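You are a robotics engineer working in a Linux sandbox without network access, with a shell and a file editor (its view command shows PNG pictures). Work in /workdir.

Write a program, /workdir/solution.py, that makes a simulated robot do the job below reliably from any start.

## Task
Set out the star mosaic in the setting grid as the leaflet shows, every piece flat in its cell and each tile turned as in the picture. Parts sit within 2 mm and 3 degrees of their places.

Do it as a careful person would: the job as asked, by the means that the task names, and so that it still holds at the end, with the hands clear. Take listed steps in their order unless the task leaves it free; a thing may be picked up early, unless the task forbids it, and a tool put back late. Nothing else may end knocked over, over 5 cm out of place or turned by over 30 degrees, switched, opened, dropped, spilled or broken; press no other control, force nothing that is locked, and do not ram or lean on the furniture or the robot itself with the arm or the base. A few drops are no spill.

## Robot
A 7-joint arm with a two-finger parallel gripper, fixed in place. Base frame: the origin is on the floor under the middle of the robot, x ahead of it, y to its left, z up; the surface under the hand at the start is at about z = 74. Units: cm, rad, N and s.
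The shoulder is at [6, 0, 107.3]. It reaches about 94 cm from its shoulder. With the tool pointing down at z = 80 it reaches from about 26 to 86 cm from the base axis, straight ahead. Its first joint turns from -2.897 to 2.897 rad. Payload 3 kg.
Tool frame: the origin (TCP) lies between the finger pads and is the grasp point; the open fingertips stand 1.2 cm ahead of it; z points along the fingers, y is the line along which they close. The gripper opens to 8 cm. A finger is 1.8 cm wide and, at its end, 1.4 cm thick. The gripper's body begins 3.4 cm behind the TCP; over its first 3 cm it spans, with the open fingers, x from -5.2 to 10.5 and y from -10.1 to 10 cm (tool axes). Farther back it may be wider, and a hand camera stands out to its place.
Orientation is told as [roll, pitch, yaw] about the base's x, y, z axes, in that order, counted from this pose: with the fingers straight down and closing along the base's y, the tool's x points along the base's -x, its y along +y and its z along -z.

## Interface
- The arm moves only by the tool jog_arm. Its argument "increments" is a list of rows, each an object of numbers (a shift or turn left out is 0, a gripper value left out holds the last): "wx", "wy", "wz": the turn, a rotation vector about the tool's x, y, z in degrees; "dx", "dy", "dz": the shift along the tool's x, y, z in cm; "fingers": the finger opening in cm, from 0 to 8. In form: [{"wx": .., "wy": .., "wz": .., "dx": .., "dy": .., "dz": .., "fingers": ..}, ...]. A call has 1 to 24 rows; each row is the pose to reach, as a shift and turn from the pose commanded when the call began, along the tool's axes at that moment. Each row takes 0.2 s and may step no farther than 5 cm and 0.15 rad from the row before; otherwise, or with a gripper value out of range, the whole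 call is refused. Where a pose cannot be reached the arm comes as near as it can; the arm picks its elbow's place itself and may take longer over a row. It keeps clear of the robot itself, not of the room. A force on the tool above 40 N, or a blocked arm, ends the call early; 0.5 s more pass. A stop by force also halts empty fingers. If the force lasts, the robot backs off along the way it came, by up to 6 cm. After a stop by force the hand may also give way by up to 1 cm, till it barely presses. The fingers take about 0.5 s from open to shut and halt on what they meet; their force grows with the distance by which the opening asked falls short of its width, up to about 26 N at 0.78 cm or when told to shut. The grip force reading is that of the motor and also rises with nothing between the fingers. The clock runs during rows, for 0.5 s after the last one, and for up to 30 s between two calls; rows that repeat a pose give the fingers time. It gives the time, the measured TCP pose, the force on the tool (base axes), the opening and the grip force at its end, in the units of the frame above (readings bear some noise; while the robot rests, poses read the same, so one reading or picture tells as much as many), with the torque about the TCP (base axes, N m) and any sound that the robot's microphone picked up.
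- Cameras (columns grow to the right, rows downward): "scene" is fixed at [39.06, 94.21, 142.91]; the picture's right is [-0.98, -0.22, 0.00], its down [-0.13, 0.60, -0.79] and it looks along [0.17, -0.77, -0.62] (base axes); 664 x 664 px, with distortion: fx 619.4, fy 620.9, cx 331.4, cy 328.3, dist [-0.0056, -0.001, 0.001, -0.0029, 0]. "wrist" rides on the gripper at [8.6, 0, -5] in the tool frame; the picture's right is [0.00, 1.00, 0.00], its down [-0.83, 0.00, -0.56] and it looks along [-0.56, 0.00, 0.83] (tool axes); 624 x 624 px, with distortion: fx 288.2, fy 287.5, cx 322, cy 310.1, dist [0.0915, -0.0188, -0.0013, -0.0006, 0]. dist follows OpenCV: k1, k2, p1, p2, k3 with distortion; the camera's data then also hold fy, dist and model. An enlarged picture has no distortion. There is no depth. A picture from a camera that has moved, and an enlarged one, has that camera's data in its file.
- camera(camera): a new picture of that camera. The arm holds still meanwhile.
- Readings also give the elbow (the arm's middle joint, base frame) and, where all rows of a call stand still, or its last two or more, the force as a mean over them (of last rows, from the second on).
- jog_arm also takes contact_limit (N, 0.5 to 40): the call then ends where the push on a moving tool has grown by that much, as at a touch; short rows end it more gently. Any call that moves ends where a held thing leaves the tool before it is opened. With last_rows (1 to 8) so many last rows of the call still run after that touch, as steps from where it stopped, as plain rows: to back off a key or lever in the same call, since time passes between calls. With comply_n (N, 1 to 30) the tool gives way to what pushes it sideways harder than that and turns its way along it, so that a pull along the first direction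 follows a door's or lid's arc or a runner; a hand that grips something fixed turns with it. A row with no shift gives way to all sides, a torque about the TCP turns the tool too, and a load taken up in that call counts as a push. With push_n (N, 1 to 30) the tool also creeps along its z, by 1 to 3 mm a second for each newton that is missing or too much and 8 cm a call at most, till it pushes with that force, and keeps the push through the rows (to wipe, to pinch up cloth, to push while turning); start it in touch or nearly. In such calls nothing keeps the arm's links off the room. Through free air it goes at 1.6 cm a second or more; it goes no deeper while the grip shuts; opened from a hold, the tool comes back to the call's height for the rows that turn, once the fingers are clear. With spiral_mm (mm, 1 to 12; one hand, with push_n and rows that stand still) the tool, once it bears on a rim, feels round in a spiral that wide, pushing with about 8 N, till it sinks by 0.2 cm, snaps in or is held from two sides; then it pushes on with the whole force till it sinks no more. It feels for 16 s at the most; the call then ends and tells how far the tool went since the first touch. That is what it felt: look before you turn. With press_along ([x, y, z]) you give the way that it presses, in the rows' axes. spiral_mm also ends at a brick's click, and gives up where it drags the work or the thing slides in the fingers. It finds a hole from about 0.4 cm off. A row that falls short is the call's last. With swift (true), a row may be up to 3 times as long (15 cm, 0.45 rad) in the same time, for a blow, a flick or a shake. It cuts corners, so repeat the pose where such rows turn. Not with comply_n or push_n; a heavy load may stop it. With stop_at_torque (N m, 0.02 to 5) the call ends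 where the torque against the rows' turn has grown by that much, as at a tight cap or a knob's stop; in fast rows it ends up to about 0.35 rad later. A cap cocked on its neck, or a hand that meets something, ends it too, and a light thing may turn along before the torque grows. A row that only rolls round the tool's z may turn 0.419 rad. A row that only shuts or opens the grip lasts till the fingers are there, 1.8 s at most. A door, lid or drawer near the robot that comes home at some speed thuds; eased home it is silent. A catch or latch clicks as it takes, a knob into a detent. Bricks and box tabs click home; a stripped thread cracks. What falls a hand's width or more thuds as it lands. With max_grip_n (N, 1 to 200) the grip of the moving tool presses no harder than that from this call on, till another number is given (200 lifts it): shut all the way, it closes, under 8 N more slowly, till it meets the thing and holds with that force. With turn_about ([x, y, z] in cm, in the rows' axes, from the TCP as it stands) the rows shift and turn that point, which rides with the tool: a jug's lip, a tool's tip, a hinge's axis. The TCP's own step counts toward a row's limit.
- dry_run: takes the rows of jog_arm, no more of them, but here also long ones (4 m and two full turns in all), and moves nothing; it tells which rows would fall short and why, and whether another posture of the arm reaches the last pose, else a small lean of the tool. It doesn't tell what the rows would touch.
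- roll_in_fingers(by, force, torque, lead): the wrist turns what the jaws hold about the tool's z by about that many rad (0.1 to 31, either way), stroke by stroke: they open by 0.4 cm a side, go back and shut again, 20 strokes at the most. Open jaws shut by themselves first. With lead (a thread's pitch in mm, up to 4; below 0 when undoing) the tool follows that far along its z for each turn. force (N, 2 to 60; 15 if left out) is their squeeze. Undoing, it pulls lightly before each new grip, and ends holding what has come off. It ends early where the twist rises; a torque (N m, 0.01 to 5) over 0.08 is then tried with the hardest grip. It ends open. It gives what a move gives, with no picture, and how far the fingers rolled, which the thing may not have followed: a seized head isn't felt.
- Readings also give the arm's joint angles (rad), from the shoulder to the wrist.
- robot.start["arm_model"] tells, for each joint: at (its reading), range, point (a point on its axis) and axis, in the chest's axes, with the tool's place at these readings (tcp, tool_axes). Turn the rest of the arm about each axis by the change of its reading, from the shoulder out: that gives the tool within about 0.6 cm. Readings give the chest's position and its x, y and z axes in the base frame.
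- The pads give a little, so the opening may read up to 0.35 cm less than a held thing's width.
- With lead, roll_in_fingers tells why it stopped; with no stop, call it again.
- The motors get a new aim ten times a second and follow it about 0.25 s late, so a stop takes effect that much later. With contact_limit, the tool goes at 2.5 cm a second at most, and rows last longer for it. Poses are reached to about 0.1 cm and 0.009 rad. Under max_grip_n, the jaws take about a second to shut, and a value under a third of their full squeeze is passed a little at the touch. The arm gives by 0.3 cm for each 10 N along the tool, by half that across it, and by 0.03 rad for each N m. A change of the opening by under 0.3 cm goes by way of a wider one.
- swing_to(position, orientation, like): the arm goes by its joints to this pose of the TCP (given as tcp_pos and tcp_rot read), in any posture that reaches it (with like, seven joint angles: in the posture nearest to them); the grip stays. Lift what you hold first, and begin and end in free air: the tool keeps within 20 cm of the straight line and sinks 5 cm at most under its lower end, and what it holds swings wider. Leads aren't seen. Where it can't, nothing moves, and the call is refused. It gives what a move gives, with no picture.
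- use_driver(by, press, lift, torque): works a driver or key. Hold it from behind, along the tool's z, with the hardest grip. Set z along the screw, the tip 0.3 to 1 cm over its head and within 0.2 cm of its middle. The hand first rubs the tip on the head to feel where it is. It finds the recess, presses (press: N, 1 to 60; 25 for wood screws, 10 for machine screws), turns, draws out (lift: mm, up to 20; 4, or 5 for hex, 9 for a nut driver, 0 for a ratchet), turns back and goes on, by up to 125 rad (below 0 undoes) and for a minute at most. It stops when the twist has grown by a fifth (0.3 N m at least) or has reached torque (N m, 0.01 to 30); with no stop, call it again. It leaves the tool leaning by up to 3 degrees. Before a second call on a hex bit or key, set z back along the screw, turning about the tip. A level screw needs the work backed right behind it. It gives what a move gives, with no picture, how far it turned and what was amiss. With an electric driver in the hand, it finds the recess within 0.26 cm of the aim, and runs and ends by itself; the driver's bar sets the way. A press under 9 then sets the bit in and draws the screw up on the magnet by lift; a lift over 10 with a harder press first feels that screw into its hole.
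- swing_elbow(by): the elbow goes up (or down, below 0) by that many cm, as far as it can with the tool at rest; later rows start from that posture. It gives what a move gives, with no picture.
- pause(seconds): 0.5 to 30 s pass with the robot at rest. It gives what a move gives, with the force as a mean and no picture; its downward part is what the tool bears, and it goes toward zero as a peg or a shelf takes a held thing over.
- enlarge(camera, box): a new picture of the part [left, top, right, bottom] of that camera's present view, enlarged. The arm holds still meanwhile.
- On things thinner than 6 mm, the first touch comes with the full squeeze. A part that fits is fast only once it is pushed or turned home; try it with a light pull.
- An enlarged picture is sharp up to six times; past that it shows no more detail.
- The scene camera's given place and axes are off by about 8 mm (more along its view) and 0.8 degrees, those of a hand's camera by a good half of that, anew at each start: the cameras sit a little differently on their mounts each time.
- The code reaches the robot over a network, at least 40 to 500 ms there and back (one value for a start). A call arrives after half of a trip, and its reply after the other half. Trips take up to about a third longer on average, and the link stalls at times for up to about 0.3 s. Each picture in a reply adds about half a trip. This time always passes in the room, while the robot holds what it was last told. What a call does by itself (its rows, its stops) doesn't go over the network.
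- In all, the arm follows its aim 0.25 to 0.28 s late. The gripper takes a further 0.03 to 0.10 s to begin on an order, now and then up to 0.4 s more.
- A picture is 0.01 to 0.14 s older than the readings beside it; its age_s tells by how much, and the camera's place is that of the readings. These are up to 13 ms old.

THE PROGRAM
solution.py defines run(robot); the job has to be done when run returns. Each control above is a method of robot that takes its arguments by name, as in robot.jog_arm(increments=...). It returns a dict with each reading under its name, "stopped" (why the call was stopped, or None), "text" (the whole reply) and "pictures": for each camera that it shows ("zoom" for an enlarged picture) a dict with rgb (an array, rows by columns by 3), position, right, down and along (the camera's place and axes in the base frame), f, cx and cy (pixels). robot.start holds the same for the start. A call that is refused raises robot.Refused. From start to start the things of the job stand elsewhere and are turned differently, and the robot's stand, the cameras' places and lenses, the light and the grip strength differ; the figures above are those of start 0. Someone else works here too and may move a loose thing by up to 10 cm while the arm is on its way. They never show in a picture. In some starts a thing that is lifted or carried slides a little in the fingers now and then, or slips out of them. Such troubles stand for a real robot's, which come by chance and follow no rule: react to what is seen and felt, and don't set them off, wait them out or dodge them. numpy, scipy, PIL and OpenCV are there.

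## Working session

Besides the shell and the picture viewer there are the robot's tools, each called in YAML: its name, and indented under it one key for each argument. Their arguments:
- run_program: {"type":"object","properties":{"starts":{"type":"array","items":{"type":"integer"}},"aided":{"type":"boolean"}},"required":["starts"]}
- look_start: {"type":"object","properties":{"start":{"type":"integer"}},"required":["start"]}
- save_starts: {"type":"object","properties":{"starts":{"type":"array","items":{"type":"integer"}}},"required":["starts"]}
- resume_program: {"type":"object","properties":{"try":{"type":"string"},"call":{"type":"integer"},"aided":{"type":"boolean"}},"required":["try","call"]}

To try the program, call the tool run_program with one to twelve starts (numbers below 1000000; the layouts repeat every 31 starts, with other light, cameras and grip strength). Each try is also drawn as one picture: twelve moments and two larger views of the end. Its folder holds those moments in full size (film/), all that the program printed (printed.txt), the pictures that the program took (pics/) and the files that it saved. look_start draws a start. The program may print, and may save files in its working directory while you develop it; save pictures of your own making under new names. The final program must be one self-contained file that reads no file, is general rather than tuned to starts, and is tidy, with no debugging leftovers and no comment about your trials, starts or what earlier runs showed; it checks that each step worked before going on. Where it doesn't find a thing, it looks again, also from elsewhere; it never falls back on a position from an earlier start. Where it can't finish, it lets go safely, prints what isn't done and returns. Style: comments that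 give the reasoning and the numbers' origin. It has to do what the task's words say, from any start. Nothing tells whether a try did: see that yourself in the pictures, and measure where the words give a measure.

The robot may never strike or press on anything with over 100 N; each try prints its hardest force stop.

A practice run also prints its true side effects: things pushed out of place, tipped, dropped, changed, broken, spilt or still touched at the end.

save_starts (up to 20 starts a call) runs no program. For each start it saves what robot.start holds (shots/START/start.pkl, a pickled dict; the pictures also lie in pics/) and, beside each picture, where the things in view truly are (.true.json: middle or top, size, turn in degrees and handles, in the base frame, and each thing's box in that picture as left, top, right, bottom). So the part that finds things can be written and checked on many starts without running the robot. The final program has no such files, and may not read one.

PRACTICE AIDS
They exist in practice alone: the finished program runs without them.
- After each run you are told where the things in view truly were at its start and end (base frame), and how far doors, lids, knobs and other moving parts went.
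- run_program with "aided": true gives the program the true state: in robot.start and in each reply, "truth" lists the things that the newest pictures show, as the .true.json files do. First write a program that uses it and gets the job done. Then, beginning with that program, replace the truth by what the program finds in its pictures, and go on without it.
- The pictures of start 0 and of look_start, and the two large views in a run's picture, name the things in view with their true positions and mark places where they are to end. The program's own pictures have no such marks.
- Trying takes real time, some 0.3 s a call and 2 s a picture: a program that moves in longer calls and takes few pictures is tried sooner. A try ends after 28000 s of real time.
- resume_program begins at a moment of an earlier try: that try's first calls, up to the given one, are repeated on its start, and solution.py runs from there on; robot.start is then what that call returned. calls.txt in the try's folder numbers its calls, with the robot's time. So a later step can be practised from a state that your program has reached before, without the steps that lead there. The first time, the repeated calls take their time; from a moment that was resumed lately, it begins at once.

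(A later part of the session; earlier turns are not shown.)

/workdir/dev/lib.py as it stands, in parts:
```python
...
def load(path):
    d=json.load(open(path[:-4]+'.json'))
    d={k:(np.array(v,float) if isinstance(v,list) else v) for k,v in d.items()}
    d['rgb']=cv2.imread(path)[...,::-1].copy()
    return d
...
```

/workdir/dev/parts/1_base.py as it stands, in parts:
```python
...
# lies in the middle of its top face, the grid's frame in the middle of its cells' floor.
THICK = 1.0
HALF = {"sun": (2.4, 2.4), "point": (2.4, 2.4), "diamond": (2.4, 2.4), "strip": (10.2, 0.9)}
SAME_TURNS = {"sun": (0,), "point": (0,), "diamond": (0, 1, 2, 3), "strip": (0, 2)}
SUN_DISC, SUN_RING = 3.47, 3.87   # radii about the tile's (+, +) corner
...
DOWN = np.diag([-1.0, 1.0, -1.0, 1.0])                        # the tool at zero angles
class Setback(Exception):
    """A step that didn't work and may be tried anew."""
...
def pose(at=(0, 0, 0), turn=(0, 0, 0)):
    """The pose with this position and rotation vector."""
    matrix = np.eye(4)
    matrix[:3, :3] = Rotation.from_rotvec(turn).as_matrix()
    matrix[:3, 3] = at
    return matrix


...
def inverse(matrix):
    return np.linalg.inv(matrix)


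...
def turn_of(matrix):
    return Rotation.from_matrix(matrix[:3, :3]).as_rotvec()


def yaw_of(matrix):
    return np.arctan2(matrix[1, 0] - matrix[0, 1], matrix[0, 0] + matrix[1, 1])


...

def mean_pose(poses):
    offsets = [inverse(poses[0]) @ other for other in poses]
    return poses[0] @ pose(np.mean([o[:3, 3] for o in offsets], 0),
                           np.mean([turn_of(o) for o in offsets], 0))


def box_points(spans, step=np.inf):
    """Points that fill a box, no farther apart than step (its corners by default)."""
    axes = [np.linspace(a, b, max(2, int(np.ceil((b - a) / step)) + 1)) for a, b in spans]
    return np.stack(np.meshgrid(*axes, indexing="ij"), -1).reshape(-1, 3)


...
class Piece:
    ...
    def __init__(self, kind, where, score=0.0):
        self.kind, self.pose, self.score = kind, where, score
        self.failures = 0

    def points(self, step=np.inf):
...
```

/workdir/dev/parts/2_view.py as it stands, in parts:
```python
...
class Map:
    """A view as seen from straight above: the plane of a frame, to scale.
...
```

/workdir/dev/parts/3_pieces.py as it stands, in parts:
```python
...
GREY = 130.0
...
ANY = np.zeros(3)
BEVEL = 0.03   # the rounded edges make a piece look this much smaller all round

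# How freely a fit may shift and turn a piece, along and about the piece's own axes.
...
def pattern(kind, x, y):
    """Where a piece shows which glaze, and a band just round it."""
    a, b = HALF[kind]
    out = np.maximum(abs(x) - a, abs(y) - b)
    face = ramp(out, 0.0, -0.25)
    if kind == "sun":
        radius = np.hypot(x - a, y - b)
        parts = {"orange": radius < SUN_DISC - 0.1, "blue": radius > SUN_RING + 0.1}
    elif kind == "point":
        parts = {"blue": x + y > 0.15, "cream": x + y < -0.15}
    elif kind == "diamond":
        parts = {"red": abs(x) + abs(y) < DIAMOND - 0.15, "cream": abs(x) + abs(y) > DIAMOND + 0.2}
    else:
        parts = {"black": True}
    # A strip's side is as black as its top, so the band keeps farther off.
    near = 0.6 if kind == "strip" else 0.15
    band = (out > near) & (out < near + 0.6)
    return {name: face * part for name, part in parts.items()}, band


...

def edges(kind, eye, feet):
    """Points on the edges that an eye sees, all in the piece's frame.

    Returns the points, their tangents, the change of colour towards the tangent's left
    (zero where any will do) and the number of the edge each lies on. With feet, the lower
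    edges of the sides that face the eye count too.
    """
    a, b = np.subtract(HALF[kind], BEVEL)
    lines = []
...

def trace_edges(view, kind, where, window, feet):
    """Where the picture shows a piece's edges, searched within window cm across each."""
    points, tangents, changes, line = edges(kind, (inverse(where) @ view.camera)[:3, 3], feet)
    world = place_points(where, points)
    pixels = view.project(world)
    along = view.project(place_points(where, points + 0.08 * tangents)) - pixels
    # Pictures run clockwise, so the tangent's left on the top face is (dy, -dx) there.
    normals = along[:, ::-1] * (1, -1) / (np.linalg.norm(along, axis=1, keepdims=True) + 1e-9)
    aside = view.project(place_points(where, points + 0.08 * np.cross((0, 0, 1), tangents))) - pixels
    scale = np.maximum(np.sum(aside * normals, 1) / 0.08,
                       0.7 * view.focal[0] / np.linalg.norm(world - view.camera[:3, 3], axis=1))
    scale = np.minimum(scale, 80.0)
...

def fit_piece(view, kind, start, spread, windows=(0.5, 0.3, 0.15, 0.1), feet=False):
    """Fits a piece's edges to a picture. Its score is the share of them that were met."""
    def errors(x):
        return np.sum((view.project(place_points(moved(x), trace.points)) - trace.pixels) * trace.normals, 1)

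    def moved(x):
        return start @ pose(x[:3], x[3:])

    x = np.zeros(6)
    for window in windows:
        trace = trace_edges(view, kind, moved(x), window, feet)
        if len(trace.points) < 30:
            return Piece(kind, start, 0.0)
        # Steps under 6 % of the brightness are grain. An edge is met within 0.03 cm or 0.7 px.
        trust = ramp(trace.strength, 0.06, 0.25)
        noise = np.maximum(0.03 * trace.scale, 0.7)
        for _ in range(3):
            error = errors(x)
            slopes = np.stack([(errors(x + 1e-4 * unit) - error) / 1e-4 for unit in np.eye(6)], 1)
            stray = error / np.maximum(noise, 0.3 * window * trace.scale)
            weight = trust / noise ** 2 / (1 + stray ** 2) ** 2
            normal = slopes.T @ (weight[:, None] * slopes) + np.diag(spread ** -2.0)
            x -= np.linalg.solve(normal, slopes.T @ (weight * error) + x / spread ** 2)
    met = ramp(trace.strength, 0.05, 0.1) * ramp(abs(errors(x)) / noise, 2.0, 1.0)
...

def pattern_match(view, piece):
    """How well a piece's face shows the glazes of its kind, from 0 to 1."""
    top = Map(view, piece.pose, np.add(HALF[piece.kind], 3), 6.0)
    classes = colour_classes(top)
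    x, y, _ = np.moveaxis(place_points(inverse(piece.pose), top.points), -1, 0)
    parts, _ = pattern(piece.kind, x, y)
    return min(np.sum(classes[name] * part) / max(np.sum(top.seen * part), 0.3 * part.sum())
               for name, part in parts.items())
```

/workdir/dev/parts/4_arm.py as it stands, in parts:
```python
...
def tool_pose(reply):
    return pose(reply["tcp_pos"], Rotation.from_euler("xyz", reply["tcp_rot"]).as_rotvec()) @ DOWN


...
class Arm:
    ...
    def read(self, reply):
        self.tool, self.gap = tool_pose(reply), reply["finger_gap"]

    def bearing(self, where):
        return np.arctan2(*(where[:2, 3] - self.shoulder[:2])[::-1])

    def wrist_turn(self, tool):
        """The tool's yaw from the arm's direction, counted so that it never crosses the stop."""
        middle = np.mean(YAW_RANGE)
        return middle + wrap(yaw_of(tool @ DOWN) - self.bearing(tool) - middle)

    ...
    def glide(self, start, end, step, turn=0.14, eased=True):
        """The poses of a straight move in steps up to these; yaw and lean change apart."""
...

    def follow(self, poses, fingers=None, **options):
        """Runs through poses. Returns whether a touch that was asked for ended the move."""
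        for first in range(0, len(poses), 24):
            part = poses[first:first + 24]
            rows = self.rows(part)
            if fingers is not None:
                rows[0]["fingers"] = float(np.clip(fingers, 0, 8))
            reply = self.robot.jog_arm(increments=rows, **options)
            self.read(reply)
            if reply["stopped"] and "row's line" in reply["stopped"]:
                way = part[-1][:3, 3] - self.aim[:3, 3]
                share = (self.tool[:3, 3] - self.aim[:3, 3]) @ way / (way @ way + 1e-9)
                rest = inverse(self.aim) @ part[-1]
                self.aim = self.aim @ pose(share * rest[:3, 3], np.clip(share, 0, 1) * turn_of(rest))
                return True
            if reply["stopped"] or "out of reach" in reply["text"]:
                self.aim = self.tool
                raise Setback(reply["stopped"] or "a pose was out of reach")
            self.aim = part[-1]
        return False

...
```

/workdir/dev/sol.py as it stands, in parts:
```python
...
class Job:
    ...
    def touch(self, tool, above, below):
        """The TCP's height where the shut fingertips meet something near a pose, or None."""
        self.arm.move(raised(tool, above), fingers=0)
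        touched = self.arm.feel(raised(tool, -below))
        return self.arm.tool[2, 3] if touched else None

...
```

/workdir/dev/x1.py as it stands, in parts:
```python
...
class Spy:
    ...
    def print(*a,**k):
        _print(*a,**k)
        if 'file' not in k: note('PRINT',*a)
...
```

View /workdir/tmp/a.png

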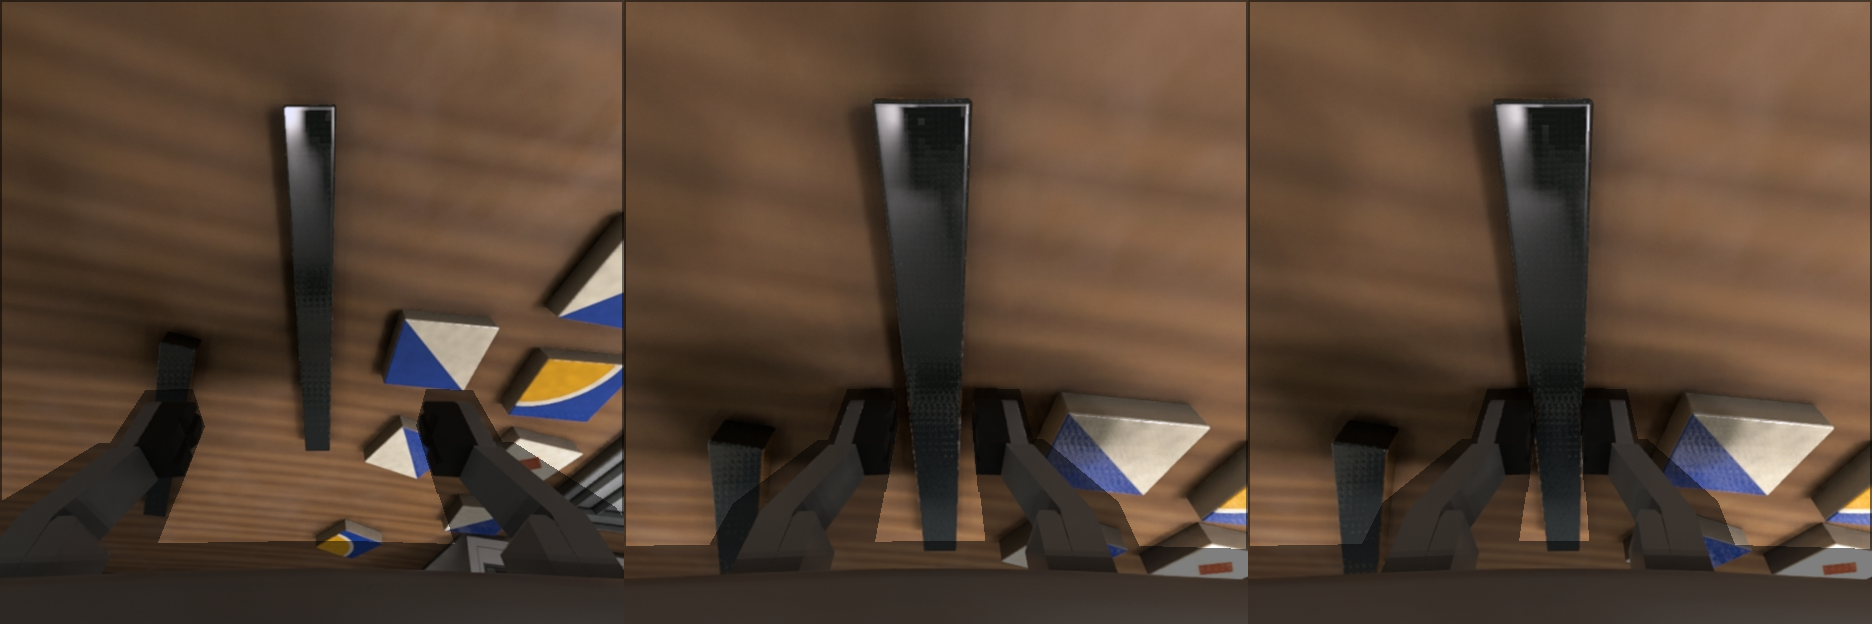

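```bash
cd /workdir && cp -r dev/parts dev/parts_v1 && python3 - <<'EOF'
def edit(path, pairs):
    s=open(path).read()
    for a,b in pairs:
        if isinstance(a,tuple):
            i=s.index(a[0]);j=s.index(a[1],i) if a[1] else len(s)
            s=s[:i]+b+s[j:]
        else:
            assert s.count(a)==1,(path,a,s.count(a))
            s=s.replace(a,b)
    open(path,'w').write(s)

edit('dev/parts/1_base.py',[
(('def mean_pose','def box_points'),'''def part_way(start, end, share):
    rest = inverse(start) @ end
    return start @ pose(share * rest[:3, 3], share * turn_of(rest))


'''),
('''        self.failures = 0
''','''        self.failures = 0     # grasps and looks that came to nothing
        self.missed = False   # whether the last good look failed to show it
'''),
('''THICK = 1.0
''','''THICK = 1.0
ROUNDING = 0.12                   # the radius of a piece's edges
'''),
])

edit('dev/parts/3_pieces.py',[
('''BEVEL = 0.03   # the rounded edges make a piece look this much smaller all round
''',''),
(('def edges(kind','    if kind == "point":\n        line('),'''def edges(kind, eye):
    """Points on the edges that an eye sees, all in the piece's frame.

    Returns the points, their tangents, the change of colour towards the tangent's left
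    (zero where any will do) and the number of the edge each lies on.
    """
    a, b = HALF[kind]
    lines = []

    def line(start, end, z, change):
        start, end = np.r_[start, z], np.r_[end, z]
        length = np.linalg.norm(end - start)
        count = int(np.clip(length / 0.25, 8, 36))
        share = np.linspace(0.25 / length, 1 - 0.25 / length, count)[:, None]
        lines.append((start + share * (end - start), np.tile((end - start) / length, (count, 1)), change))

    corners = np.array([(a, b), (-a, b), (-a, -b), (a, -b)])
    for start, end in zip(corners, np.roll(corners, -1, 0)):
        middle = (start + end) / 2
        outward = middle / np.linalg.norm(middle)
        slant = np.arctan2((eye[:2] - middle) @ outward, abs(eye[2]))
        # The line of sight grazes a rounded edge inside the sharp corner. Where a strip's
        # side faces the eye it is as black as the top, and the outline runs along its foot.
        inset = ROUNDING * (1 + (abs(np.sin(slant)) - 1) / np.cos(slant)) * outward
        if slant < 0 or kind == "strip":
            line(start - inset, end - inset, 0 if slant < 0 else -THICK, ANY)
        else:
            line(start, end, 0, ANY)
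'''),
('def trace_edges(view, kind, where, window, feet):','def trace_edges(view, kind, where, window):'),
('[:3, 3], feet)\n','[:3, 3])\n'),
('windows=(0.5, 0.3, 0.15, 0.1), feet=False):','windows=(0.5, 0.3, 0.15, 0.1)):'),
('moved(x), window, feet)','moved(x), window)'),
('''An edge is met within 0.03 cm or 0.7 px.''','''An edge is good to 0.035 cm or 0.7 px.'''),
('np.maximum(0.03 * trace.scale, 0.7)','np.maximum(0.035 * trace.scale, 0.7)'),
(('def pattern_match',None),'''def looks_black(view, where):
    """Whether a strip lies here rather than grey grid, whose channels have like edges."""
    top = Map(view, where, np.subtract(HALF["strip"], 0.3), 4.0)
    return top.seen.any() and np.percentile(top.light[top.seen], 40) < 0.5 * GREY


'''),
])

edit('dev/parts/4_arm.py',[
('''        self.tool, self.gap = tool_pose(reply), reply["finger_gap"]
''','''        self.tool, self.gap = tool_pose(reply), reply["finger_gap"]
        self.joints = np.array(reply["joint angles"])
'''),
(('    def follow(self',None),'''    def follow(self, poses, fingers=None, limit=None):
        """Runs through poses; with a limit, only till a touch. Returns whether it touched."""
        for first in range(0, len(poses), 24):
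            part = poses[first:first + 24]
            rows = self.rows(part)
            if fingers is not None:
                rows[0]["fingers"] = float(np.clip(fingers, 0, 8))
            try:
                reply = self.robot.jog_arm(increments=rows, **({"contact_limit": limit} if limit else {}))
            except self.robot.Refused as refusal:
                raise Setback(f"a move was refused: {refusal}")
            self.read(reply)
            stopped = reply["stopped"]
            if stopped and "row's line" in stopped:
                way = part[-1][:3, 3] - self.aim[:3, 3]
                share = (self.tool[:3, 3] - self.aim[:3, 3]) @ way / (way @ way + 1e-9)
                self.aim = part_way(self.aim, part[-1], np.clip(share, -0.5, 1.5))
                return True
            if stopped or "out of reach" in reply["text"]:
                self.aim = self.tool
                raise Setback(stopped or "a pose was out of reach")
            self.aim = part[-1]
        return False

    def move(self, target, step=2.0, fingers=None):
        self.follow(self.glide(self.aim, target, step), fingers)

    def feel(self, target, limit=3.0):
        """Creeps to a pose, or till it touches; 0.1 a row keeps the overshoot to a few newtons."""
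        return self.follow(self.glide(self.aim, target, 0.1, eased=False), limit=limit)

    def set_fingers(self, gap):
        self.follow([self.aim] * 2, gap)

    def take_bearings(self):
        """Draws aim towards the reading, in free air. Every stop leaves it a little unsure.

        Friction alone holds the tool up to 0.3 off its aim, so less is only partly believed.
        """
        far = np.linalg.norm((self.tool - self.aim)[:3, 3]) > 0.35
        self.aim = part_way(self.aim, self.tool, 0.9 if far else 0.25)

    def is_twisted(self):
        """Whether the elbow has gone far to a side, or the forearm has rolled over."""
        return abs(self.joints[2]) > 1.2 or abs(self.joints[4]) > 1.5

    def unwind(self, target):
        """Swings the empty hand to an upright pose, in the arm's plain elbow-up posture."""
        like = (self.bearing(target), 0.2, 0.0, 2.1, 0.0, 0.8, -self.wrist_turn(target))
        try:
            self.read(self.robot.swing_to(position=target[:3, 3].tolist(), like=list(map(float, like)),
                                          orientation=[0.0, 0.0, float(yaw_of(target @ DOWN))]))
        except self.robot.Refused as refusal:
            raise Setback(f"a swing was refused: {refusal}")
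        self.aim = self.tool


'''),
])
EOF
python3 - <<'EOF'
import sys;sys.path.insert(0,'/workdir/dev')
import pickle,numpy as np
log=pickle.load(open('/workdir/runs/008_start1/log.pkl','rb'))
c=[e for e in log if e[0]=='call' and e[1]=='jog_arm']
print(c[0][3].keys())
J=np.array([e[3]['joint angles'] for e in c]);print(J.min(0),J.max(0))
for n in ('008_start1','009_start3'):
  log=pickle.load(open(f'/workdir/runs/{n}/log.pkl','rb'))
  print({e[3]['stopped'][:200] for e in log if e[0]=='call' and e[3].get('stopped')})
print(pickle.load(open('/workdir/shots/0/start.pkl','rb')).keys())
EOF
```

```text
dict_keys(['stopped', 'text', 'time', 'tcp_pos', 'tcp_rot', 'wrist_force', 'torque', 'finger_gap', 'grip_force', 'joint angles', 'elbow', "joints allow a turn about the tool's z of", 'chest position', 'chest axes', 'truth'])
[ 0.216 -0.012 -1.162  0.993 -0.024  0.536 -2.829] [1.644 1.236 0.026 2.168 0.763 1.206 1.319]
{"stopped in row 7: the force on the tool changed by as much as was asked; the commanded pose now lies on the row's line, as far along as the tool got", 'stopped in row 8: the held thing left the tool; the commanded pose is now the measured one', "stopped in row 12: the force on the tool changed by as much as was asked; the commanded pose now lies on the row's line, as far along as the tool got", "stopped in row 20: the force on the tool changed by as much as was asked; the commanded pose now lies on the row's line, as far along as the tool got", "stopped in row 11: the force on the tool changed by as much as was asked; the commanded pose now lies on the row's line, as far along as the tool got", "stopped in row 8: the force on the tool changed by as much as was asked; the commanded pose now lies on the row's line, as far along as the tool got", "stopped in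 row 9: the force on the tool changed by as much as was asked; the commanded pose now lies on the row's line, as far along as the tool got", "stopped in row 6: the force on the tool changed by as much as was asked; the commanded pose now lies on the row's line, as far along as the tool got", "stopped in row 10: the force on the tool changed by as much as was asked; the commanded pose now lies on the row's line, as far along as the tool got"}
{'stopped in row 22: the force on the tool passed its limit at 40 N (the readings are from after the stop); the commanded pose is now the measured one'}
dict_keys(['stopped', 'text', 'time', 'tcp_pos', 'tcp_rot', 'wrist_force', 'torque', 'finger_gap', 'grip_force', 'joint angles', 'elbow', 'chest position', 'chest axes', 'pictures', 'arm_model'])
```

```bash
cd /workdir && python3 - <<'EOF'
import pickle,numpy as np
np.set_printoptions(precision=2,suppress=True,linewidth=200)
log=pickle.load(open('/workdir/runs/008_start1/log.pkl','rb'))
c=[e for e in log if e[0]=='call' and e[1]=='jog_arm']
for e in c[::7]: r=e[3];print(round(r['time']),np.array(r['tcp_pos']),np.array(r['tcp_rot']),np.array(r['joint angles']),np.array(r['elbow']))
print(c[20][3]['text'])
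EOF
```

```text
8 [ 60.29  10.32 100.76] [0. 0. 0.] [ 0.69  0.1  -0.51  2.13  0.06  0.93  0.14] [ 16.71   3.43 138.18]
22 [ 55.46 -19.91 103.74] [0. 0. 0.] [ 0.55 -0.01 -0.92  2.17 -0.01  0.98 -0.38] [ 13.08  -3.42 139.07]
39 [71.52  6.23 93.77] [ 0.   -0.    1.57] [ 0.39  0.5  -0.34  1.76  0.2   0.92 -1.6 ] [ 27.48   5.67 131.31]
62 [70.67  7.44 81.06] [0. 0. 0.] [ 0.59  0.76 -0.52  1.78  0.53  0.75 -0.21] [ 31.08  11.63 125.33]
82 [65.78 -8.56 75.83] [ 0.   -0.    0.25] [ 0.29  0.75 -0.42  1.95  0.55  0.56 -0.75] [ 32.64   4.58 125.26]
95 [67.5  -0.99 77.25] [-0.02 -0.01  0.16] [ 0.45  0.74 -0.46  1.92  0.53  0.59 -0.51] [ 31.51   8.27 125.38]
106 [70.61 12.28 77.26] [-0.02  0.01  0.  ] [ 0.62  0.85 -0.47  1.72  0.52  0.71 -0.12] [ 31.06  13.69 122.77]
116 [70.78 12.35 77.95] [-0.01  0.    0.01] [ 0.61  0.83 -0.46  1.72  0.52  0.71 -0.13] [ 31.22  13.25 123.  ]
128 [70.6  12.32 76.89] [-0.01  0.11  0.01] [ 0.56  0.88 -0.43  1.62  0.47  0.86 -0.1 ] [ 32.63  12.73 121.57]
136 [70.42 12.26 78.35] [-0.01  0.02 -0.01] [ 0.62  0.82 -0.47  1.73  0.5   0.73 -0.1 ] [ 30.94  13.31 123.54]
147 [70.49 12.46 78.42] [-0.01  0.02  0.  ] [ 0.6   0.82 -0.45  1.72  0.49  0.74 -0.1 ] [ 31.32  13.09 123.2 ]
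158 [70.61 12.27 78.57] [0.   0.11 0.03] [ 0.55  0.84 -0.43  1.64  0.45  0.87 -0.11] [ 32.17  12.13 122.71]
168 [70.47 12.29 78.48] [0.01 0.01 0.01] [ 0.59  0.81 -0.44  1.74  0.5   0.72 -0.13] [ 31.23  12.73 123.6 ]
179 [70.39 12.41 78.42] [0.02 0.01 0.02] [ 0.57  0.81 -0.42  1.74  0.5   0.72 -0.14] [ 31.41  12.36 123.7 ]
190 [70.82 12.2  78.44] [-0.    0.02  0.  ] [ 0.57  0.81 -0.42  1.72  0.47  0.73 -0.1 ] [ 31.65  12.08 123.69]
199 [70.78 12.32 78.76] [-0.01  0.   -0.01] [ 0.57  0.8  -0.42  1.74  0.46  0.7  -0.08] [ 31.27  12.53 123.6 ]
209 [70.33 12.49 78.56] [-0.01  0.04  0.01] [ 0.59  0.81 -0.44  1.72  0.46  0.76 -0.09] [ 31.14  12.55 123.26]
222 [70.25 12.54 77.22] [-0.    0.04  0.02] [ 0.56  0.83 -0.41  1.71  0.46  0.74 -0.1 ] [ 31.84  12.53 123.02]
230 [70.82 12.41 82.98] [-0.   -0.    0.02] [ 0.59  0.72 -0.44  1.76  0.41  0.76 -0.08] [ 29.9   11.76 125.64]
243 [70.86 12.37 78.89] [-0.01  0.   -0.  ] [ 0.58  0.8  -0.43  1.73  0.46  0.71 -0.09] [ 31.35  12.55 123.89]
253 [70.36 12.52 77.22] [0.01 0.02 0.01] [ 0.55  0.83 -0.39  1.72  0.47  0.71 -0.1 ] [ 31.75  12.09 123.03]
262 [70.81 12.31 83.02] [-0.01  0.    0.01] [ 0.59  0.72 -0.44  1.76  0.41  0.76 -0.07] [ 29.8   11.42 126.33]
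275 [70.83 12.28 78.9 ] [-0.01 -0.   -0.01] [ 0.57  0.8  -0.42  1.74  0.45  0.7  -0.08] [ 31.14  12.31 123.8 ]
286 [70.5  12.45 77.12] [0.02 0.02 0.02] [ 0.53  0.82 -0.37  1.72  0.47  0.71 -0.12] [ 32.18  11.59 123.44]
304 [79.91 27.96 81.05] [-0.   -0.12 -0.07] [ 0.62  1.11 -0.41  1.09  0.39  0.9   0.29] [ 33.89  15.52 114.1 ]
324 [77.37 34.34 75.56] [-0.   -0.12 -0.05] [ 0.66  1.23 -0.35  1.    0.35  0.86  0.39] [ 33.17  17.65 110.63]
337 [56.59 45.76 75.51] [-0.   -0.12 -0.05] [ 1.11  0.9  -0.39  1.68  0.39  0.56  0.59] [ 22.13  24.97 120.94]
348 [56.81 45.85 75.91] [-0.    0.   -0.05] [ 1.03  0.9  -0.33  1.59  0.4   0.71  0.55] [ 23.72  24.06 120.54]
361 [65.46 12.65 78.43] [-0.01  0.02 -0.01] [ 0.59  0.69 -0.39  1.94  0.43  0.62 -0.06] [ 29.13  11.99 126.93]
374 [65.53 12.59 76.86] [ 0.    0.02 -0.01] [ 0.57  0.72 -0.35  1.93  0.43  0.58 -0.07] [ 29.82  11.88 126.11]
385 [65.62 12.39 77.02] [-0.   -0.   -0.01] [ 0.56  0.71 -0.35  1.95  0.43  0.56 -0.07] [ 29.72  11.35 126.44]
409 [49.09 39.35 81.16] [-0.    0.    1.85] [ 0.75  0.52 -0.01  2.09 -0.    0.54 -1.11] [ 22.77  14.95 130.7 ]
433 [63.16  9.78 88.83] [ 0. -0. -0.] [ 0.67  0.4  -0.51  2.1   0.3   0.7  -0.03] [ 23.44   8.47 133.53]
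457 [ 55.27  39.89 103.59] [-0.  0. -0.] [ 1.11  0.32 -0.47  1.77  0.16  1.09  0.58] [ 16.79  13.55 135.13]
486 [63.09  9.78 88.81] [-0.  0.  0.] [ 0.78  0.43 -0.62  2.1   0.37  0.72 -0.08] [ 23.17  10.02 133.29]
510 [ 55.17  39.86 103.63] [ 0. -0. -0.] [ 1.23  0.34 -0.61  1.78  0.22  1.09  0.55] [ 15.99  14.59 134.66]
536 [48.88 39.42 81.22] [-0.    0.01  1.85] [ 1.02  0.54 -0.26  2.08  0.24  0.55 -1.26] [ 19.82  18.46 130.34]
560 [63.16  9.82 88.81] [ 0. -0. -0.] [ 0.95  0.5  -0.8   2.09  0.52  0.76 -0.18] [ 22.63  13.01 132.28]
584 [ 55.33  39.84 103.69] [-0.    0.   -0.01] [ 1.46  0.43 -0.9   1.76  0.37  1.13  0.45] [ 14.46  16.76 133.51]
613 [63.16  9.81 88.72] [0. 0. 0.] [ 1.09  0.59 -0.95  2.07  0.67  0.82 -0.27] [ 22.04  15.77 131.08]
636 [ 55.25  39.93 103.65] [-0. -0.  0.] [ 1.62  0.55 -1.11  1.75  0.52  1.18  0.35] [ 12.61  19.74 132.43]
661 [48.88 39.39 81.17] [0.   0.   1.85] [ 1.36  0.63 -0.6   2.06  0.59  0.64 -1.5 ] [ 15.71  22.58 128.79]
time: 61.0
tcp_pos: [65.58, 12.69, 76.03]
tcp_rot: [0.002, 0.003, 0.0]
wrist_force: [-0.1, -1.1, 0.7]
torque: [-0.01, -0.02, 0.0]
finger_gap: 0.0
grip_force: 18.9
joint angles: [0.688, 0.773, -0.469, 1.918, 0.602, 0.597, -0.178]
elbow: [29.51, 14.33, 124.52]
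joints allow a turn about the tool's z of: [2.443, -4.363]
chest position: [-0.01, 0.0, 107.29]
chest axes: [[1.0, 0.0, 0.0], [0.0, 1.0, 0.0], [0.0, 0.0, 1.0]]
stopped in row 20: the force on the tool changed by as much as was asked; the commanded pose now lies on the row's line, as far along as the tool got
```

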